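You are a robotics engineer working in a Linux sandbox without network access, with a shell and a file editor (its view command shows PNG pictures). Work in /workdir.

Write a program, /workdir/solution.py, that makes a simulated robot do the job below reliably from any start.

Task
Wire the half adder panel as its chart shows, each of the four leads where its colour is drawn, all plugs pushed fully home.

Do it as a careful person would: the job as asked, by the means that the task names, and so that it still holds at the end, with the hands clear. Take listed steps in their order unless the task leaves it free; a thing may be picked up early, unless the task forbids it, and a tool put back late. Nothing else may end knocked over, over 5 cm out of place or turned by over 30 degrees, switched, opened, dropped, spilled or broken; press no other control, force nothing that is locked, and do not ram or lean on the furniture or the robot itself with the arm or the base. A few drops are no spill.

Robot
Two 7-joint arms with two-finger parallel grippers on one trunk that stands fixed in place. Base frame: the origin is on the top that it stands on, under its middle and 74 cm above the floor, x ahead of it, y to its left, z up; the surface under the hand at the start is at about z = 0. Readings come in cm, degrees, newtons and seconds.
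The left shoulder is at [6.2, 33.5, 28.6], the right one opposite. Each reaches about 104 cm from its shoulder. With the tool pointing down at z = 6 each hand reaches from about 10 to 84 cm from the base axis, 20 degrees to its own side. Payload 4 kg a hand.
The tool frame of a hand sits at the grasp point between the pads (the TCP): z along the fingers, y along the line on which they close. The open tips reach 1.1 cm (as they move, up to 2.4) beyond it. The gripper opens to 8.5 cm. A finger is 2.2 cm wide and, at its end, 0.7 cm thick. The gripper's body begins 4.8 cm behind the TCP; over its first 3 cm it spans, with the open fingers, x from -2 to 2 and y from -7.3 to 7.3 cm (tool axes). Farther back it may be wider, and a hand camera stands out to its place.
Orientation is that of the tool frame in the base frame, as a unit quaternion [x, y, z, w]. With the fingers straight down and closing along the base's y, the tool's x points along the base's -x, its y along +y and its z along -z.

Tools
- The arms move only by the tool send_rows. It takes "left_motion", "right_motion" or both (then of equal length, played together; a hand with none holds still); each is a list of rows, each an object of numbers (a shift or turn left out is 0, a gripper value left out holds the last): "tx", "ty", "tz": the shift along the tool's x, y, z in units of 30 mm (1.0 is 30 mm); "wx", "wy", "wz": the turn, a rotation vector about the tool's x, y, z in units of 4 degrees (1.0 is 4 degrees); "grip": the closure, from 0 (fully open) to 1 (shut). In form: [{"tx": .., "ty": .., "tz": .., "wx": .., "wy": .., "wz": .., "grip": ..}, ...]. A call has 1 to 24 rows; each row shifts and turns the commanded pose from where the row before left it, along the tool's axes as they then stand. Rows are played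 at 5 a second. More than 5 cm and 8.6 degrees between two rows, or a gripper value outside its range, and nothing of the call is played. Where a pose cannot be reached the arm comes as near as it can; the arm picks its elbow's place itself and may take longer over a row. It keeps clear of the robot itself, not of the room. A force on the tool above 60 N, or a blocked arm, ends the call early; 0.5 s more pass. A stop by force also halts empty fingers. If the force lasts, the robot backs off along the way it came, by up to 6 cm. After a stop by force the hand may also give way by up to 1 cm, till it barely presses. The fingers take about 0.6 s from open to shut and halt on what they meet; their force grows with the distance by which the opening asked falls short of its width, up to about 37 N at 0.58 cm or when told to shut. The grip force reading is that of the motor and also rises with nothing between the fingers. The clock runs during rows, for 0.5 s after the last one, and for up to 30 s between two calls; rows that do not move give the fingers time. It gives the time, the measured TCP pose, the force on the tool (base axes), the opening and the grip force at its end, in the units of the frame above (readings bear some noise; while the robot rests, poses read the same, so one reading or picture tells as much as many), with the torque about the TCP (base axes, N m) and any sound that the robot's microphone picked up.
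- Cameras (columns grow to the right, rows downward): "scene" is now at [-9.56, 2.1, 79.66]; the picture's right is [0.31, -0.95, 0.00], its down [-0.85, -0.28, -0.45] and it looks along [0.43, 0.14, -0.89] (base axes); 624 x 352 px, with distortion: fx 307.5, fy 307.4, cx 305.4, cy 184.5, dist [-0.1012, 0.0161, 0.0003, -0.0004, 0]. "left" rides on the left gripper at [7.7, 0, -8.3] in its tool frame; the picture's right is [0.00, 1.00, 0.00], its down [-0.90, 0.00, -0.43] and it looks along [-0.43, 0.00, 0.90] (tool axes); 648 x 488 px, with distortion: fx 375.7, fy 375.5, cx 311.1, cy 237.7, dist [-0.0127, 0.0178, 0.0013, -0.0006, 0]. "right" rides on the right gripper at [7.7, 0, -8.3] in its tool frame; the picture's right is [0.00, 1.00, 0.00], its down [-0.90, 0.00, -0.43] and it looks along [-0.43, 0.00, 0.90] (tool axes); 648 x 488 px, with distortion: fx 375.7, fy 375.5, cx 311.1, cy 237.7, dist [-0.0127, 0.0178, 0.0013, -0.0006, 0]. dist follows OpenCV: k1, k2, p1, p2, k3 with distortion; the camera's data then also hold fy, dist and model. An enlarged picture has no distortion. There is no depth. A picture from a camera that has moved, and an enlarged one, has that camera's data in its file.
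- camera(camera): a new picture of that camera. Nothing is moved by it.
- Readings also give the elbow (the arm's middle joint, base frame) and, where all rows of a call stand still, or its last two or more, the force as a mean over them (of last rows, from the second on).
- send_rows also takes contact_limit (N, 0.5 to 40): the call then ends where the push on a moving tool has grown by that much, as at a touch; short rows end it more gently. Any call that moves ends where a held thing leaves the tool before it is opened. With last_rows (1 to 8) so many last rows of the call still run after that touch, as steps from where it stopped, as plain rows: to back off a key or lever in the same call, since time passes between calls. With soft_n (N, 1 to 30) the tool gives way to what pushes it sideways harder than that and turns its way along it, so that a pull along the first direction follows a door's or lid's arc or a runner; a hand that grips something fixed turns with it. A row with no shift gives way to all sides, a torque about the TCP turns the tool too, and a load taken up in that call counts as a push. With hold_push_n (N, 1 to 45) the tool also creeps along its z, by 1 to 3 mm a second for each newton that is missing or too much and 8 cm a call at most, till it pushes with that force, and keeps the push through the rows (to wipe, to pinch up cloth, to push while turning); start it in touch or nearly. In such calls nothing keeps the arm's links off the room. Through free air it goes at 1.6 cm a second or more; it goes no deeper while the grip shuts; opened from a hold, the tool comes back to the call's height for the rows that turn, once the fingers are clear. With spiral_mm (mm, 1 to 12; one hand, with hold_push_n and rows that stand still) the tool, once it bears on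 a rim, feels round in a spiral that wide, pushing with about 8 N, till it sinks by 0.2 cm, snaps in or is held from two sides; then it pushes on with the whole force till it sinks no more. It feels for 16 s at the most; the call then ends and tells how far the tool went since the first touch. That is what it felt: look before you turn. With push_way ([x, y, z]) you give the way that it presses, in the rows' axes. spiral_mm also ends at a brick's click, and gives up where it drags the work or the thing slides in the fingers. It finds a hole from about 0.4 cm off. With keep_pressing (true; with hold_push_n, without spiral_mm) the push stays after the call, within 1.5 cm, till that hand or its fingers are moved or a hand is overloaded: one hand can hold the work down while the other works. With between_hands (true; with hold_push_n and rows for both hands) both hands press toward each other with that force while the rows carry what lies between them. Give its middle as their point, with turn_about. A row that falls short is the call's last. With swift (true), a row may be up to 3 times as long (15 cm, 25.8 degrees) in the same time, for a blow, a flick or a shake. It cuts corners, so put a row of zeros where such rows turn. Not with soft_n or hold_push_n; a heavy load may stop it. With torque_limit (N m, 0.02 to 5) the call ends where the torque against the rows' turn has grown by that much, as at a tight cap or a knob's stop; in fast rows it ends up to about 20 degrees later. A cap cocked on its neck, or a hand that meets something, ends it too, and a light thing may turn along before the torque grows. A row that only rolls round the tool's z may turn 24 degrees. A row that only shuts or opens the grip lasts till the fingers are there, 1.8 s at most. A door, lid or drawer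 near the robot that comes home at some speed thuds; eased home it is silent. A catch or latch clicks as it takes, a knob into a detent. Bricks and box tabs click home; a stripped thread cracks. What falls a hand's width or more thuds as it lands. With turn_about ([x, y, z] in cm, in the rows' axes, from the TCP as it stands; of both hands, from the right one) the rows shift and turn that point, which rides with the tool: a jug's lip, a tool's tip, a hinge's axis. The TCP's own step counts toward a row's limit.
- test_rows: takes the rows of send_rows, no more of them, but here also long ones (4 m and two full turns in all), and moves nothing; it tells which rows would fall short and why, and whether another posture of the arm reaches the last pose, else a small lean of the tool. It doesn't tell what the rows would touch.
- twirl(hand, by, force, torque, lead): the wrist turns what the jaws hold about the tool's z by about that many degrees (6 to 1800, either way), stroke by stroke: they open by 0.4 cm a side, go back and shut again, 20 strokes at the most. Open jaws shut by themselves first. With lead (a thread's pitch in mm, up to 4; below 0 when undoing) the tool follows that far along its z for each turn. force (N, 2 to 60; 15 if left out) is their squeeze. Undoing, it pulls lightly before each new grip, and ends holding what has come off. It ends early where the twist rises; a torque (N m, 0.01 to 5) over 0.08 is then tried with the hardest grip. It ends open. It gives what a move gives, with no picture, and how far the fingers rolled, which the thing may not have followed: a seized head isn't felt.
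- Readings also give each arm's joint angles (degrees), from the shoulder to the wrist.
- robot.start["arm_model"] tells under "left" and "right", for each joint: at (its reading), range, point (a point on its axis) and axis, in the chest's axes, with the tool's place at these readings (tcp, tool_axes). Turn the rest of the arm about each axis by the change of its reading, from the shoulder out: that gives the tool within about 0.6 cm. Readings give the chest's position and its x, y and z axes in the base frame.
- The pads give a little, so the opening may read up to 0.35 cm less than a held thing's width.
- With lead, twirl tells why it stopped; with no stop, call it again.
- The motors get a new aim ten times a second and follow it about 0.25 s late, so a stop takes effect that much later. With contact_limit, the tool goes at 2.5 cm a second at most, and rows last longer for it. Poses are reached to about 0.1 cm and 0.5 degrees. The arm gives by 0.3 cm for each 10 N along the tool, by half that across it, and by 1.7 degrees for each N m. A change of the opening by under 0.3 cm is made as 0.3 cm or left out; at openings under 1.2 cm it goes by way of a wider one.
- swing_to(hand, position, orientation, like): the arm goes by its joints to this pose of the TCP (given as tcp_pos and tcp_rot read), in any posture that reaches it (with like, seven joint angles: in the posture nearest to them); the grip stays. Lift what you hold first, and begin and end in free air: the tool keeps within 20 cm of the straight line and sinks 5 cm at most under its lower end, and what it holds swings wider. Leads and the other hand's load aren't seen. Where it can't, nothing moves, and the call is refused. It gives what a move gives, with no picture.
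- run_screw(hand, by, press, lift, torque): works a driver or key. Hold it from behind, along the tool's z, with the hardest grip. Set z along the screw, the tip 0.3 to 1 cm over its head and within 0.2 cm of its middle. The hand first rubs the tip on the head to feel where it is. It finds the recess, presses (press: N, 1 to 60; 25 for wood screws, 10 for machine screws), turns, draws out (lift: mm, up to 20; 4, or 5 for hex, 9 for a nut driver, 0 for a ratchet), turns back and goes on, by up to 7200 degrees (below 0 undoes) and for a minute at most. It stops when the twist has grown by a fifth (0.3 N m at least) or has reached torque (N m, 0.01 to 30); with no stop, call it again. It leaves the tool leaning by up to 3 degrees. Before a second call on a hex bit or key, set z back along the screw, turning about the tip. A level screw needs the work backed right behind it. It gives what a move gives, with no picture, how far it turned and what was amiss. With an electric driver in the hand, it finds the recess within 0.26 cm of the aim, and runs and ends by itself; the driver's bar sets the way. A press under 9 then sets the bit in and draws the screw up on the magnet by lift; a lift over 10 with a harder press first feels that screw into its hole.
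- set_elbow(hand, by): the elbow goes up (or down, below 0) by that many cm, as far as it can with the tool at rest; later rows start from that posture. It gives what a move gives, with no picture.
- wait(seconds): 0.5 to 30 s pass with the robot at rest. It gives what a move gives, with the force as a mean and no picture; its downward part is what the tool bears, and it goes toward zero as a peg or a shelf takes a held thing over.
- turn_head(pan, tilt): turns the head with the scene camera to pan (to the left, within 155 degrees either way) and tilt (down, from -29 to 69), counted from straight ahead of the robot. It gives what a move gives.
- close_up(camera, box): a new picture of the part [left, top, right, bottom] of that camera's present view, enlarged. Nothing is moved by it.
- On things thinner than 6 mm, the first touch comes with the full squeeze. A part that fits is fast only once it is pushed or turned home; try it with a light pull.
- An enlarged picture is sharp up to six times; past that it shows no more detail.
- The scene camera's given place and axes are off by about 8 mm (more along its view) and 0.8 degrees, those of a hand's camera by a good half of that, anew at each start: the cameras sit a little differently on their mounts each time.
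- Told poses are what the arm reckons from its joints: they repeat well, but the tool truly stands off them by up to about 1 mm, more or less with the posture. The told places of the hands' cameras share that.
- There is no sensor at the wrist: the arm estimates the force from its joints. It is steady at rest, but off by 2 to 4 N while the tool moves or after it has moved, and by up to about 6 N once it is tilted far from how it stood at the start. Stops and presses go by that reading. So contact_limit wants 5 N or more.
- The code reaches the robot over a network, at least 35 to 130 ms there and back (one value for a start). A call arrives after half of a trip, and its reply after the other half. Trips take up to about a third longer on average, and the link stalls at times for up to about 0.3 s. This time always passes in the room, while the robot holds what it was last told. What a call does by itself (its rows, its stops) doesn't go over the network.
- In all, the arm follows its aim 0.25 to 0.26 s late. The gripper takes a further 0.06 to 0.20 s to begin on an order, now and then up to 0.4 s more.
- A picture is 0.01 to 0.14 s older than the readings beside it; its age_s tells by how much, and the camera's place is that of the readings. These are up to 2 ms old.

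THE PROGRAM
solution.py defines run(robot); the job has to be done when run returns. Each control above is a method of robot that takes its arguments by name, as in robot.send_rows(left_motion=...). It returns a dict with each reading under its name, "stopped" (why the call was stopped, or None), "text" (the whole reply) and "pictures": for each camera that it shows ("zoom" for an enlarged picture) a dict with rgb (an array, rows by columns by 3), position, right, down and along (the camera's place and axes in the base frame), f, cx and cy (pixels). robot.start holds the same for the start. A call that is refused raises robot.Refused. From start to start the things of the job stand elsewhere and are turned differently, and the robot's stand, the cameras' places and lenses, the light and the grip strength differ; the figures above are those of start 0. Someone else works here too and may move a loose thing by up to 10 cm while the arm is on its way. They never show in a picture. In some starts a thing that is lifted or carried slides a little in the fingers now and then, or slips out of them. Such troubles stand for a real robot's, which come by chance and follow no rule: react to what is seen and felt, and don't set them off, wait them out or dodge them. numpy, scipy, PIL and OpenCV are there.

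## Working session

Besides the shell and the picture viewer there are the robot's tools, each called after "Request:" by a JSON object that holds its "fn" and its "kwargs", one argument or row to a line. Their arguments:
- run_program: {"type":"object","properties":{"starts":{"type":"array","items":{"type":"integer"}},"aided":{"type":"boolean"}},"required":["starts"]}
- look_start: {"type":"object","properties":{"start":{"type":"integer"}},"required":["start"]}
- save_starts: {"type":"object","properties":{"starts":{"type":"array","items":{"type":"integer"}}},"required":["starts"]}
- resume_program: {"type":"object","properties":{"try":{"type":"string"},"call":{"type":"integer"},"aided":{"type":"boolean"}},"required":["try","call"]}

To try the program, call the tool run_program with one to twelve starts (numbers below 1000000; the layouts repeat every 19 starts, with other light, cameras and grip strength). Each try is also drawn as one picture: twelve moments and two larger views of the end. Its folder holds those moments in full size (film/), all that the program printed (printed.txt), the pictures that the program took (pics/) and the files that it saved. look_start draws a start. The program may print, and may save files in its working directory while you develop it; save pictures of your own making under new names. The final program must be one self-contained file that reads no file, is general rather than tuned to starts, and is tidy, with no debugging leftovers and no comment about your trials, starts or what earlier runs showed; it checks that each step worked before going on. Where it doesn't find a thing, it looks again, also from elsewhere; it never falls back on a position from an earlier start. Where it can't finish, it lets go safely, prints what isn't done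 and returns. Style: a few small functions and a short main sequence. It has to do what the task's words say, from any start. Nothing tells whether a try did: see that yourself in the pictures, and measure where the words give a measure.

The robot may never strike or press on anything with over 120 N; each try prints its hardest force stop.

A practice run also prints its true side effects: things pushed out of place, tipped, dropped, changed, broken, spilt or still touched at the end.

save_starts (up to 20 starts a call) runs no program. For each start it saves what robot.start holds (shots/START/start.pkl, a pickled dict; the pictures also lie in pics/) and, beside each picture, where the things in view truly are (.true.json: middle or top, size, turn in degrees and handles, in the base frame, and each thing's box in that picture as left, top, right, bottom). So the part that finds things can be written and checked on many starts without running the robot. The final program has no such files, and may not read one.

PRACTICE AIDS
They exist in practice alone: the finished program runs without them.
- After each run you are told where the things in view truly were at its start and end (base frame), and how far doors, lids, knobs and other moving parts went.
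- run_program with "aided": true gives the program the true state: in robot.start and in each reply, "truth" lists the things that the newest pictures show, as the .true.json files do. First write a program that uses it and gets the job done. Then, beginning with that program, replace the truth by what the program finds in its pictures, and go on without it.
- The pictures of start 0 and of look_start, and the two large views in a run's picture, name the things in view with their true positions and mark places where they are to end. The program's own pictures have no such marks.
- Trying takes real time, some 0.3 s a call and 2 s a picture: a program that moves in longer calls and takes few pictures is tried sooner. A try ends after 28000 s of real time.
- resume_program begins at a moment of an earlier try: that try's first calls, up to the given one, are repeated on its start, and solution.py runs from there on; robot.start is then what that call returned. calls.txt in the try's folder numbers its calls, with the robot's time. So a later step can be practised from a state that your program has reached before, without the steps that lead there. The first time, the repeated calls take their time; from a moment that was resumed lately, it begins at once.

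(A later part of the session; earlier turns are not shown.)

```bash
cd /workdir; ls; cat build.sh; wc -l src/*.py; cat src/0_head.py; cat src/2_arms.py
```

```text
build.sh
dev
pics
runs
shots
solution.py
src
src_v1
src_v2
src_v3
src_v4
src_v5
src_v6
src_v7
src_v8
start0
#!/bin/sh
cd /workdir
if [ "$1" = final ]; then cat src/*.py > solution.py; else cat src/*.py dev/hooks.py $1 > solution.py; fi
python -c "import ast;ast.parse(open('solution.py').read())"; wc -l solution.py
  132 src/0_head.py
  321 src/1_vision.py
  403 src/2_arms.py
  571 src/3_task.py
 1427 total
"""Wires the half adder panel as its chart shows.

A plug that lies flat is taken with the hand leaning by about 45 degrees, so that a quarter turn
stands it upright with the hand leaning the other way and its camera facing pin and socket.
Lengths are in cm and angles in degrees. A pose is a 4 x 4 matrix in the base frame. A plug's
frame sits in the middle of its body's front face, with z along the pin.
"""
from contextlib import suppress
from functools import reduce
from itertools import islice, product

import cv2
import numpy as np
from scipy.ndimage import map_coordinates
from scipy.optimize import least_squares, linear_sum_assignment
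from scipy.sparse import csr_matrix
from scipy.sparse.csgraph import dijkstra
from scipy.spatial.transform import Rotation

EX, EY, UP = np.eye(3)
RANDOM = np.random.default_rng(0)

# The panel, from the middle of its sockets: the input column, then the gate column, far to near.
SOCKETS = np.array([[x, y, 0.0] for y in (4.2, -4.2) for x in (5.4, 2.2, -2.2, -5.4)])
SOCKET_NAMES = ["A upper", "A lower", "B upper", "B lower", "XOR upper", "XOR lower", "AND upper", "AND lower"]
ORDER = (4, 0, 1, 5, 2, 6, 7, 3)
SOCKET_RADIUS = 0.73
PANEL_TOP = 3.4

# The chart leans back and draws the sockets enlarged.
CHART_SLOPE, CHART_SCALE = 62.0, 1.49

# Each lead's colour as log(red / green) and log(blue / green), after white balance.
HUES = {"red": (1.45, -0.1), "yellow": (0.27, -1.8), "blue": (-0.55, 0.75), "green": (-1.0, -0.6)}

# The plug: its pin's length, and its eight-sided body as (z, half the width across flats).
PIN = 1.4
BODY = np.array([[r * np.cos(a) / np.cos(np.pi / 8), r * np.sin(a) / np.cos(np.pi / 8), z]
                 for z, r in ((0.0, 0.55), (-0.06, 0.61), (-2.67, 0.61), (-3.02, 0.44), (-3.1, 0.3))
                 for a in np.pi / 8 + np.arange(8) * np.pi / 4])
NOSE, TAIL = np.maximum(BODY[:24], [-1, -1, -0.3]), np.minimum(BODY[8:], [1, 1, -2.3])
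MIDDLE = np.array([0, 0, -1.5])
OUTLINE_POINTS = 72
CORD_REACH = 26.0

PIN_DOWN = np.diag([1.0, -1.0, -1.0])

# Boxes, from the table under the sockets' middle: table, two walls, panel, and the kit next to it.
# The table's lies a little low, since the fingertips may come close to it.
FIXTURES = np.array([[(-99, -199, -50), (99, 99, -0.5)], [(-99, 30.3, -50), (99, 99, 199)],
                     [(46, -199, -50), (99, 99, 199)], [(-8.2, -12.9, -50), (8.2, 8.95, PANEL_TOP)],
                     [(-20, -99, -50), (99, -37, 7.5)], [(-20, -99, -50), (99, -48, 14)], [(19, -99, -50), (99, -38, 28)]])
MAST = [((0, 0, 0), (0, 0, 6), 5.0), ((6.7, 0, 9.3), (-8, 0, 13.3), 4.0), ((0, 0, 12), (-15, 0, 70), 3.0),
        ((-15, 0, 74), (-10, 2, 80), 9.0)]

# Balls that enclose the hand: x, y, z and radius in the tool frame.
HAND_BALLS = np.array([(x, side * y, z, r) for side in (1, -1) for x, y, z, r in (
    (-0.75, 1.45, 2.0, 0.35), (0.75, 1.45, 2.0, 0.35), (-0.45, 1.8, 1.2, 0.7), (0.45, 1.8, 1.2, 0.7),
    (-0.45, 1.8, 0.1, 0.7), (0.45, 1.8, 0.1, 0.7), (0, 1.9, -1.6, 1.4), (0, 2.8, -4, 2.0), (0, 4.7, -6.8, 1.9),
    (0, 1.6, -6.8, 2.4), (5.6, 2.4, -15.4, 2.6))]
    + [(0, 0, z, r) for z, r in ((-10.5, 4.2), (-15, 4.7), (-20, 4.8), (-25.5, 5.3), (-31, 5.8))]
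    + [(8.35, 0, -10, 2.0), (5.5, 0, -11.5, 1.8), (-4, 0, -10.5, 2.6)])
# Balls that enclose the arm: joint, share of the link beyond it, offset along the joint's axis, and radius.
ARM_BALLS = ([(1, share, 0, 6.3) for share in (0.35, 0.55, 0.8)] + [(3, share, 0, 5.8) for share in (0.25, 0.5, 0.75)]
             + [(joint, 0, side * offset, r) for joint, offset, r in ((3, 3.3, 6.2), (5, 4.2, 4.6)) for side in (1, -1)])

JAWS_OPEN = 0.76
FINGER_TIP = np.array([[-1.1, 0, 2.35], [1.1, 0, 2.35]])
CAMERA_AT = np.array([7.7, 0.0, -8.3])
HOVER, TRAVEL_FLOOR, ARCH, ELBOW_BACK = 13.8, 10.5, 19.0, -22.0
LONGEST_SWING = np.array([60, 50, 60, 50, 80, 60, 130])
SWING_PIECE = 30
GIVE = 0.018  # cm per newton
SWITCH_COST = 80
LOOKOUTS = (-19, 16, 0, -32, 25)
TRIES = 4
# Each push on a plug in newtons, with how far the plug may still seem to stand out after it.
PUSHES = ((26, 0.07), (31, 0.1), (36, 0.12))
# The same allowance for each inspection of the whole panel.
ALLOWANCES = (0.035, 0.05, 0.07, 0.09, 0.12, 0.12)


class Setback(Exception):
    """A step did not work; the caller may look again and start over."""


# ---------------------------------------------------------------- geometry

def unit(v):
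    return v / np.linalg.norm(v, axis=-1, keepdims=True)


def turn(axis, degrees):
    """Rotation matrices about one axis, for any array of angles."""
    angle = np.radians(np.asarray(degrees, float))[..., None, None]
    cross = np.cross(np.eye(3), axis)
    return np.eye(3) + np.sin(angle) * cross + (1 - np.cos(angle)) * (cross @ cross)


def pose(position=(0, 0, 0), rotation=np.eye(3)):
    matrix = np.eye(4)
    matrix[:3, :3], matrix[:3, 3] = rotation, position
    return matrix


def nudge(x):
    """The pose of a shift followed by a rotation vector."""
    return pose(x[:3], Rotation.from_rotvec(x[3:6], degrees=True).as_matrix())


def place(frame, points):
    return np.asarray(points, float) @ frame[:3, :3].T + frame[:3, 3]


def shifted(frame, by):
    return pose(frame[:3, 3] + by, frame[:3, :3])


def axes_of(z, y):
    """The rotation with this z axis and its y axis as near to y as can be."""
    x = unit(np.cross(y, z))
    return np.stack([x, np.cross(z, x), z], -1)


def segment_distance(points, a, b):
    along = np.clip((points - a) @ (b - a) / ((b - a) @ (b - a)), 0, 1)
    return np.linalg.norm(points - a - along[..., None] * (b - a), axis=-1)


def circle(count):
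    return turn(UP, np.arange(count) * 360 / count) @ EX



# ---------------------------------------------------------------- the room and the arms

class Room:
    """What is known of the bench, and so what the arms must keep clear of."""

    def __init__(self):
        self.panel, self.chart, self.wiring = None, None, None
        self.loose = {colour: [] for colour in HUES}
        self.seated, self.views, self.setbacks = set(), [], 0
        self.popped = False  # Whether a plug was heard to leave its socket unasked.

    def whim(self, count):
        """Random extra costs that grow with the setbacks in a row, so that a new try goes another way."""
        return 50 * self.setbacks * RANDOM.random(count)

    def socket(self, index):
        return place(self.panel, SOCKETS[index])

    def partner(self, index):
        """The socket at the other end of the same lead."""
        return next(other for other in ORDER if other != index and self.wiring[other] == self.wiring[index])

    def anchor(self, colour):
        """Where a lead's cord leaves its first plug, once that is plugged in."""
        return next((self.socket(index) + 4 * UP for index in self.seated if self.wiring[index] == colour), None)

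    def floor(self, points):
        """How low a hand may travel over some points: a lead that is plugged in at both ends may arch high."""
        feet = np.reshape([self.socket(index) for index in self.seated if self.partner(index) in self.seated], (-1, 3))
        nearest = np.linalg.norm((points[..., None, :] - feet)[..., :2], axis=-1).min(-1, initial=np.inf)
        return np.clip(ARCH + 10 - nearest, TRAVEL_FLOOR, ARCH)

    def is_loose(self, plug):
        """Whether what looks like a plug is neither plugged in nor part of the chart or the kit."""
        middle = place(plug, MIDDLE)
        in_socket = any(np.linalg.norm((middle - self.socket(index))[:2]) < 0.9 for index in self.seated)
        return not in_socket and middle[2] < 8 and self.distance(middle, []) > -0.5

    def note(self, views, colour, plugs):
        """Replaces the loose plugs of one colour that these views should show by those that they do show."""
        unseen = [plug for plug in self.loose[colour] if not all(view.shows(place(plug, MIDDLE)) for view in views)]
        self.loose[colour] = [plug for plug in plugs if self.is_loose(plug)] + unseen

    def crowding(self, socket, hand):
        """A cost for the plugs that are plugged in under a hand at a socket, and so in its camera's way."""
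        eye = place(hand, CAMERA_AT)
        return sum(250 / (1 + (segment_distance(other[:2], socket[:2], eye[:2]) / 1.5) ** 3)
                   for other in map(self.socket, self.seated) if np.linalg.norm(other - socket) > 1)

    def is_bare(self, points):
        """Whether the latest views show no lead at any of these points."""
        return np.min([view.sample(view.tint(), points) for view in self.views], 0).max() < 0.5

    def boxes(self):
        """Frame, low corner and high corner of the table, walls, panel, neighbouring kit and chart."""
        table = pose(self.panel[:3, 3] - PANEL_TOP * UP)
        chart = pose([12, 0, 0]) if self.chart is None else self.chart
        half_width = 40 if self.chart is None else 22.5
        return [(table, *corners) for corners in FIXTURES] + [
            (table @ chart @ pose(rotation=turn(EY, -CHART_SLOPE)), (0, -half_width, -15), (31, half_width, 1))]

    def rods(self, but=None):
        """Ends and radius of the mast's parts and of every known plug but the one at a point."""
        plugs = sum(self.loose.values(), []) + [pose(self.socket(index), PIN_DOWN) for index in self.seated]
        return MAST + [(*place(plug, [[0, 0, -0.2], [0, 0, -3.1]]), 0.62) for plug in plugs
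                       if but is None or np.linalg.norm(plug[:3, 3] - but) > 0.3]

    def distance(self, points, rods):
        gaps = [segment_distance(points, np.array(a), np.array(b)) - radius for a, b, radius in rods]
        for frame, low, high in self.boxes():
            local = place(np.linalg.inv(frame), points)
            out = np.maximum(low - local, local - high)
            gaps.append(np.linalg.norm(np.maximum(out, 0), axis=-1) + np.minimum(out.max(-1), 0))
        return reduce(np.minimum, gaps)


class Kinematics:
    """An arm's joints. Postures are rows of seven joint angles."""

    def __init__(self, start, side):
        model = start["arm_model"][side]
        self.at, self.axes = np.array(model["at"]), unit(np.array(model["axis"]))
        self.limits = np.array(model["range"], float).T
        self.points = np.array(model["point"] + [model["tcp"]]) + start["chest position"]
        self.tool = Rotation.from_quat(start[f"{side}_tcp_rot"]).as_matrix()
        self.signs = np.array([-1, 1, 1, 1, 1, 1, 1] if side == "left" else [1, 1, -1, 1, -1, 1, -1])
        self.shoulder = np.append(self.points[0, :2], self.points[1, 2])
        self.lengths = np.linalg.norm(np.diff(self.points[1::2], axis=0), axis=1)

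    def forward(self, q):
        """Points on the joints' axes and the TCP, the tool's rotation, and the joints' axes."""
        rotation = np.broadcast_to(np.eye(3), q.shape[:-1] + (3, 3))
        points, axes = [np.broadcast_to(self.points[0], q.shape[:-1] + (3,))], []
        for j, axis in enumerate(self.axes):
            axes.append(rotation @ axis)
            rotation = rotation @ turn(axis, q[..., j] - self.at[j])
            points.append(points[-1] + rotation @ (self.points[j + 1] - self.points[j]))
        return np.stack(points, -2), rotation @ self.tool, np.stack(axes, -2)

    def slack(self, q):
        return np.minimum(q - self.limits[0], self.limits[1] - q).min(-1)

    def postures(self, target):
        """Postures that roughly reach a pose, for a range of places of the elbow."""
        upper, fore, hand = self.lengths
        to_wrist = place(target, [0, 0, -hand]) - self.shoulder
        span, way = np.linalg.norm(to_wrist), unit(to_wrist)
        along = (upper ** 2 - fore ** 2 + span ** 2) / (2 * span)
        if abs(along) > upper - 1:
            return np.zeros((0, 7))
        aside = turn(way, np.arange(-70, 71, 10)) @ unit(UP - way * way[2])
        elbow = along * way + np.sqrt(upper ** 2 - along ** 2) * aside
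        u, f = unit(elbow), unit(to_wrist - elbow)
        hinge = np.cross(u, f)
        first = Rotation.from_matrix(axes_of(u, hinge)).as_euler("ZYZ", degrees=True)
        last = Rotation.from_matrix(axes_of(f, hinge).swapaxes(1, 2) @ target[:3, :3]).as_euler("ZYZ", degrees=True)
        bend = np.degrees(np.arccos((u * f).sum(-1)))[:, None]
        q = np.vstack([np.hstack([a, bend, b + [0, 0, 180]])
                       for a in (first, first * [1, -1, 1] + [180, 0, 180])
                       for b in (last, last * [1, -1, 1] + [180, 0, 180])])
        q = (q * self.signs + 180) % 360 - 180
        return q[self.slack(q) > 4]

    def refine(self, q, position, rotation=None):
        """Brings postures to a position, and to a rotation if given, by the least joint motion."""
        for _ in range(3):
            points, tool, axes = self.forward(q)
            effect, error = np.cross(axes, points[:, 7:] - points[:, :7]), position - points[:, 7]
            if rotation is not None:
                effect = np.concatenate([effect, 20 * axes], -1)
                error = np.hstack([error, 20 * Rotation.from_matrix(rotation @ tool.swapaxes(1, 2)).as_rotvec()])
            damped = effect.swapaxes(1, 2) @ effect + np.eye(error.shape[1])
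            q = q + np.degrees(effect @ np.linalg.solve(damped, error[..., None]))[..., 0]
        return q


class Arm(Kinematics):
    """One arm with its camera: plans clear of the room, moves and looks."""

    def __init__(self, robot, side, readings, room):
        super().__init__(robot.start, side)
        self.robot, self.side, self.readings, self.room = robot, side, readings, room
        self.other, self.parked, self.unloaded = None, False, np.zeros(3)
        self.lead, self.hold = None, None  # The held plug's colour, and the tool's pose in that plug's frame.
        self.lens = View(robot.start["pictures"][side], hand=self.tcp)
        self.mount, self.white = np.eye(4), np.ones(3)

    def reading(self, name):
        return np.array(self.readings[f"{self.side}_{name}"], float)

    @property
    def q(self):
        return self.reading("joint angles")

    @property
    def tcp(self):
        return pose(self.reading("tcp_pos"), Rotation.from_quat(self.reading("tcp_rot")).as_matrix())

    @property
    def plug(self):
        """The pose of the held plug."""
        return self.tcp @ np.linalg.inv(self.hold)

    @property
    def tip(self):
        return place(self.plug, PIN * UP)

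    @property
    def tilt(self):
        """How far the held plug is from standing upright."""
        return np.degrees(np.arccos(np.clip(-self.plug[2, 2], -1, 1)))

    @property
    def has_plug(self):
        return 1.05 < self.reading("gripper_width") < 1.45

    # Planning

    def clearance(self, q, rods):
        """For each posture, the least gap of the fingertips and that of all the rest."""
        points, tool, axes = self.forward(q)
        links = [points[:, j] + share * (points[:, j + 2] - points[:, j]) + offset * axes[:, j]
                 for j, share, offset, _ in ARM_BALLS]
        balls = np.concatenate([points[:, 7:] + HAND_BALLS[:, :3] @ tool.swapaxes(1, 2), np.stack(links, 1)], 1)
        columns = [(arm.shoulder * [1, 1, 0], arm.shoulder, 5.2) for arm in (self, self.other)]
        gaps = self.room.distance(balls, rods + columns) - np.append(HAND_BALLS[:, 3], [r for *_, r in ARM_BALLS])
        tips = np.append(HAND_BALLS[:, 3] < 1, np.zeros(len(ARM_BALLS), bool))
        return gaps[:, tips].min(1), gaps[:, ~tips].min(1)

    def rods(self):
        points = self.forward(self.q)[0]
        return [(points[a], points[a + 2], radius) for a, radius in ((1, 7), (3, 6.5), (5, 10))]

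    def stances(self, paths, but=None, penalties=None):
        """For some paths of poses: postures from which rows can follow one, their costs, and which it is."""
        found = [(np.zeros((0, 7)), np.zeros(0), np.zeros(0, int))]
        rods = self.room.rods(but) + (self.other.rods() if self.other.parked else [])
        for index, poses in enumerate(paths):
            trail = [self.postures(poses[0])]
            if not len(trail[0]):
                continue
            for target in poses:
                trail.append(self.refine(trail[-1], target[:3, 3], target[:3, :3]))
            trail = np.array(trail[1:])
            tips, rest = np.reshape(self.clearance(np.vstack(trail), rods), (2, len(poses), -1)).min(1)
            slack, drift = self.slack(trail).min(0), np.abs(trail - trail[0]).max((0, 2))
            awkward = 200 * self.forward(trail[-1])[2][:, 3, 2] ** 2 + 0.3 * np.abs(trail[-1, :, 2])
            tight = 150 * np.maximum(0, 0.5 - tips) + 60 * np.maximum(0, 1.5 - rest) + 4 * np.maximum(0, 15 - slack)
            good = (tips > 0) & (rest > 0) & (slack > 5) & (drift < 40)
            costs = tight + awkward + (penalties[index] if penalties else 0)
            found.append((trail[0, good], costs[good], np.full(good.sum(), index)))
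        return [np.concatenate(part) for part in zip(*found)]

    def has_room(self, targets, but=None):
        """For each of some poses near the present one, whether the arm fits there."""
        targets = np.array(targets)
        q = self.refine(np.tile(self.q, (len(targets), 1)), targets[:, :3, 3], targets[:, :3, :3])
        return (np.minimum(*self.clearance(q, self.room.rods(but))) > 0) & (self.slack(q) > 2)

    def tether(self, goals, drag):
        """The far end of the held lead, and how far from it the hand may go; a loose end may be dragged a bit."""
        anchor = self.room.anchor(self.lead)
        if anchor is not None:
            return anchor, CORD_REACH
        for plug in self.room.loose.get(self.lead, []):
            ends = self.forward(np.vstack([goals, self.q]))[0][:, 7]
            return plug[:3, 3], np.linalg.norm(ends - plug[:3, 3], axis=1).max(initial=CORD_REACH) + drag
        return np.zeros(3), np.inf

    def leeway(self, q, tether):
        """For postures on a journey: the least of the arm's gaps and the cord's slack, and the height over the floor."""
        tcps = self.forward(q)[0][:, 7]
        gaps = self.clearance(q, self.room.rods() + self.other.rods())[1]
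        return np.minimum(gaps, tether[1] - np.linalg.norm(tcps - tether[0], axis=1)), tcps[:, 2] - self.room.floor(tcps)

    def can_swing(self, start, goal, tether):
        q = np.linspace(start, goal, 12)
        (gaps, spare), heights = self.leeway(q, tether), self.forward(q)[0][:, 7, 2]
        return (gaps.min() > min(0, gaps[0] - 0.2) and spare.min() > min(0, spare[[0, -1]].min() - 0.2)
                and heights.min() > heights[[0, -1]].min() - 4)

    def scatter(self, goals, spread, tether):
        """Random clear postures on the way to some goals; with little spread, the TCP keeps near the straight line."""
        ends = RANDOM.choice(goals, 500)
        share, bend = RANDOM.random((500, 1)), spread * RANDOM.random((500, 1))
        line = (1 - share) * self.tcp[:3, 3] + share * self.forward(ends)[0][:, 7]
        q = (1 - share) * self.q + share * ends + bend * RANDOM.normal(0, 25, (500, 7))
        q = np.vstack([self.refine(q, line + bend * RANDOM.normal([0, 0, 6], 6, (500, 3))), q[:500 * (spread > 1)]])
        q = q[(self.slack(q) > 3) & (self.forward(q)[0][:, 3, 0] > ELBOW_BACK)]
        return q[np.minimum(*self.leeway(q, tether)) > 0.3]

    def cheapest_chain(self, nodes, links, costs, tether):
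        """The cheapest chain of clear swings from the last node to one of the first, which have costs; or None."""
        for _ in range(100):
            totals, before = dijkstra(csr_matrix(links), indices=len(nodes) - 1, return_predecessors=True)
            chain = [np.argmin(totals[:len(costs)] + costs)]
            while before[chain[0]] >= 0:
                chain.insert(0, before[chain[0]])
            blocked = [(a, b) for a, b in zip(chain, chain[1:]) if not self.can_swing(nodes[a], nodes[b], tether)]
            if not blocked:
                return chain[1:]
            links[tuple(zip(*blocked))] = 0
        return None

    def route(self, goals, costs):
        """The postures on a clear way to one of the goals, and which goal that is."""
        for spread in (0.5, 1, 1.3, 1.6, 2, 2, 2) if len(goals) else ():
            chosen = np.argsort(costs + effort(self.q, goals))[:int(30 * spread ** 3) + 2]
            tether = self.tether(goals[chosen], spread ** 4)
            nodes = np.vstack([goals[chosen], self.scatter(goals[chosen], spread, tether), self.q])
            links = (effort(nodes[:, None], nodes) + 25) * (np.abs(nodes[:, None] - nodes) < LONGEST_SWING).all(-1)
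            if chain := self.cheapest_chain(nodes, links, costs[chosen], tether):
                return nodes[chain], chosen[chain[-1]]
            # The next round favours goals with the shoulder turned another way.
            costs = costs + 50 * spread ** 4 * (np.abs(goals - goals[chosen[0]])[:, :3].max(1) < 90)
        raise Setback(f"the {self.side} arm has no clear way")

    # Moving

    def call(self, control, **arguments):
        try:
            reply = getattr(self.robot, control)(**arguments)
        except self.robot.Refused as refusal:
            raise Setback(f"{control} was refused: {refusal}") from None
        self.readings.update(reply)
        self.room.popped |= "pop" in (reply.get("heard") or "")
        return reply

    def rows(self, rows, **options):
        return self.call("send_rows", **{f"{self.side}_motion": rows}, **options)["stopped"]

    def swing(self, goal):
        """Swings to a posture, in pieces that leave the robot no cause for a detour; tells whether it got there."""
        for q in np.linspace(self.q, goal, 2 + int(np.abs(goal - self.q).max() / SWING_PIECE))[1:]:
            points, tool, _ = self.forward(q)
            try:
                stop = self.call("swing_to", hand=self.side, position=points[7].tolist(), like=q.tolist(),
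                                 orientation=Rotation.from_matrix(tool).as_quat().tolist())["stopped"]
            except Setback:
                return False
            self.parked = False
            if stop:
                raise Setback(f"the {self.side} arm was stopped: {stop}")
        return True

    def travel(self, goals, costs, indices):
        """Goes to the cheapest of the stances to which there is a clear route; gives its path's index."""
        costs = costs + self.room.whim(len(goals))
        for refusals in range(1, 11):
            waypoints, best = self.route(goals, costs)
            if all(map(self.swing, waypoints)):
                return indices[best]
            costs = costs + 80 * (effort(goals[best], goals) < 40)
            if refusals % 3 == 0:
                self.shift(2 * UP, contact_limit=12)
        raise Setback(f"the {self.side} arm finds no way")

    def visit(self, paths, *terms):
        """Goes to the first pose of whichever path suits best, with the other arm out of the way; gives the path."""
        self.other.park()
        return paths[self.travel(*self.stances(paths, *terms))]

    def park(self):
        if not self.parked:
            spot = [46, min(1.2 * self.shoulder[1], self.room.panel[1, 3] + 16), 70]
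            goals, costs, indices = self.stances([[pose(spot, turn(EY, 125) @ turn(UP, roll))] for roll in range(0, 360, 30)])
            self.travel(goals, 10 * costs, indices)
            self.parked = True

    def move(self, target, step=3.0, **limits):
        """Goes straight to a pose by rows; tells why it was stopped, if it was."""
        change = np.linalg.inv(self.tcp) @ target
        spin = Rotation.from_matrix(change[:3, :3]).as_rotvec(degrees=True)
        count = 1 + int(max(np.linalg.norm(change[:3, 3]) / step, np.linalg.norm(spin) / 7))
        shifts = Rotation.from_rotvec(np.outer(-np.arange(count) / count, spin), degrees=True).apply(change[:3, 3])
        rows = [dict(zip(("tx", "ty", "tz", "wx", "wy", "wz"), (np.append(shift / 3, spin / 4) / count).tolist()))
                for shift in shifts]
        for first in range(0, count, 24):
            if stop := self.rows(rows[first:first + 24], **limits):
                return stop
        return None

    def shift(self, by, step=3.0, **limits):
        return self.move(shifted(self.tcp, by), step, **limits)

    def aim(self, point, **limits):
        """Takes the held pin's tip to a point."""
        return self.shift(point - self.tip, **limits)

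    def press(self, force):
        """Presses straight down with a force; circling a little keeps the held pin from binding."""
        spiral = np.tile(circle(8), (3, 1)) * np.linspace(0, 0.45, 24)[:, None]
        steps = (np.roll(spiral, -1, 0) - spiral) @ self.tcp[:3, :3] / 3
        self.rows([dict(zip(("tx", "ty", "tz"), step.tolist())) for step in steps],
                  hold_push_n=force + self.unloaded[2], push_way=(-self.tcp[2, :3]).tolist())

    def ease(self):
        """Gives way till the held plug bears no load."""
        for _ in range(10):
            load = self.reading("contact_force") - self.unloaded
            if np.linalg.norm(load) < 4.5:
                break
            self.shift(GIVE * load, 0.15)

    def grip(self, closure):
        self.rows([{"grip": closure}])

    def look(self, at, zoom):
        """A picture from the hand once it has come to rest, enlarged round a point."""
        self.call("wait", seconds=0.5)
        self.lens.remount(self.mount)
        if zoom == 1:
            picture = self.call("camera", camera=self.side)["pictures"][self.side]
        else:
            size = np.array(self.lens.rgb.shape[1::-1])
            middle = self.lens.pixels(place(self.lens.hand @ np.linalg.inv(self.tcp), at))
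            corner = np.clip(middle - size / zoom / 2, 0, size - size / zoom)
            box = np.append(corner, corner + size / zoom).astype(int).tolist()
            picture = self.call("close_up", camera=self.side, box=box)["pictures"]["zoom"]
        return View(picture, self.white, self.tcp, self.mount)

    def look_along(self, paths, at, zoom):
        """Views of a point from each pose of whichever path suits best."""
        path = self.visit(paths)
        views = [self.look(at, zoom)]
        for target in path[1:]:
            if self.move(target):
                raise Setback(f"the {self.side} arm was stopped")
            views.append(self.look(at, zoom))
        return views


def effort(start, goal):
    """How far the joints have to go, the heavy ones counting more."""
    return np.linalg.norm((goal - start) * [1, 1.5, 1, 1, 0.7, 0.7, 0.6], axis=-1)


def handiest(arms, paths, *terms):
    """The arm that is best placed for any of some paths."""
    return min(arms, key=lambda arm: arm.stances(paths, *terms)[1].min(initial=1e4) + SWITCH_COST * arm.parked
               + arm.room.whim(1))
```

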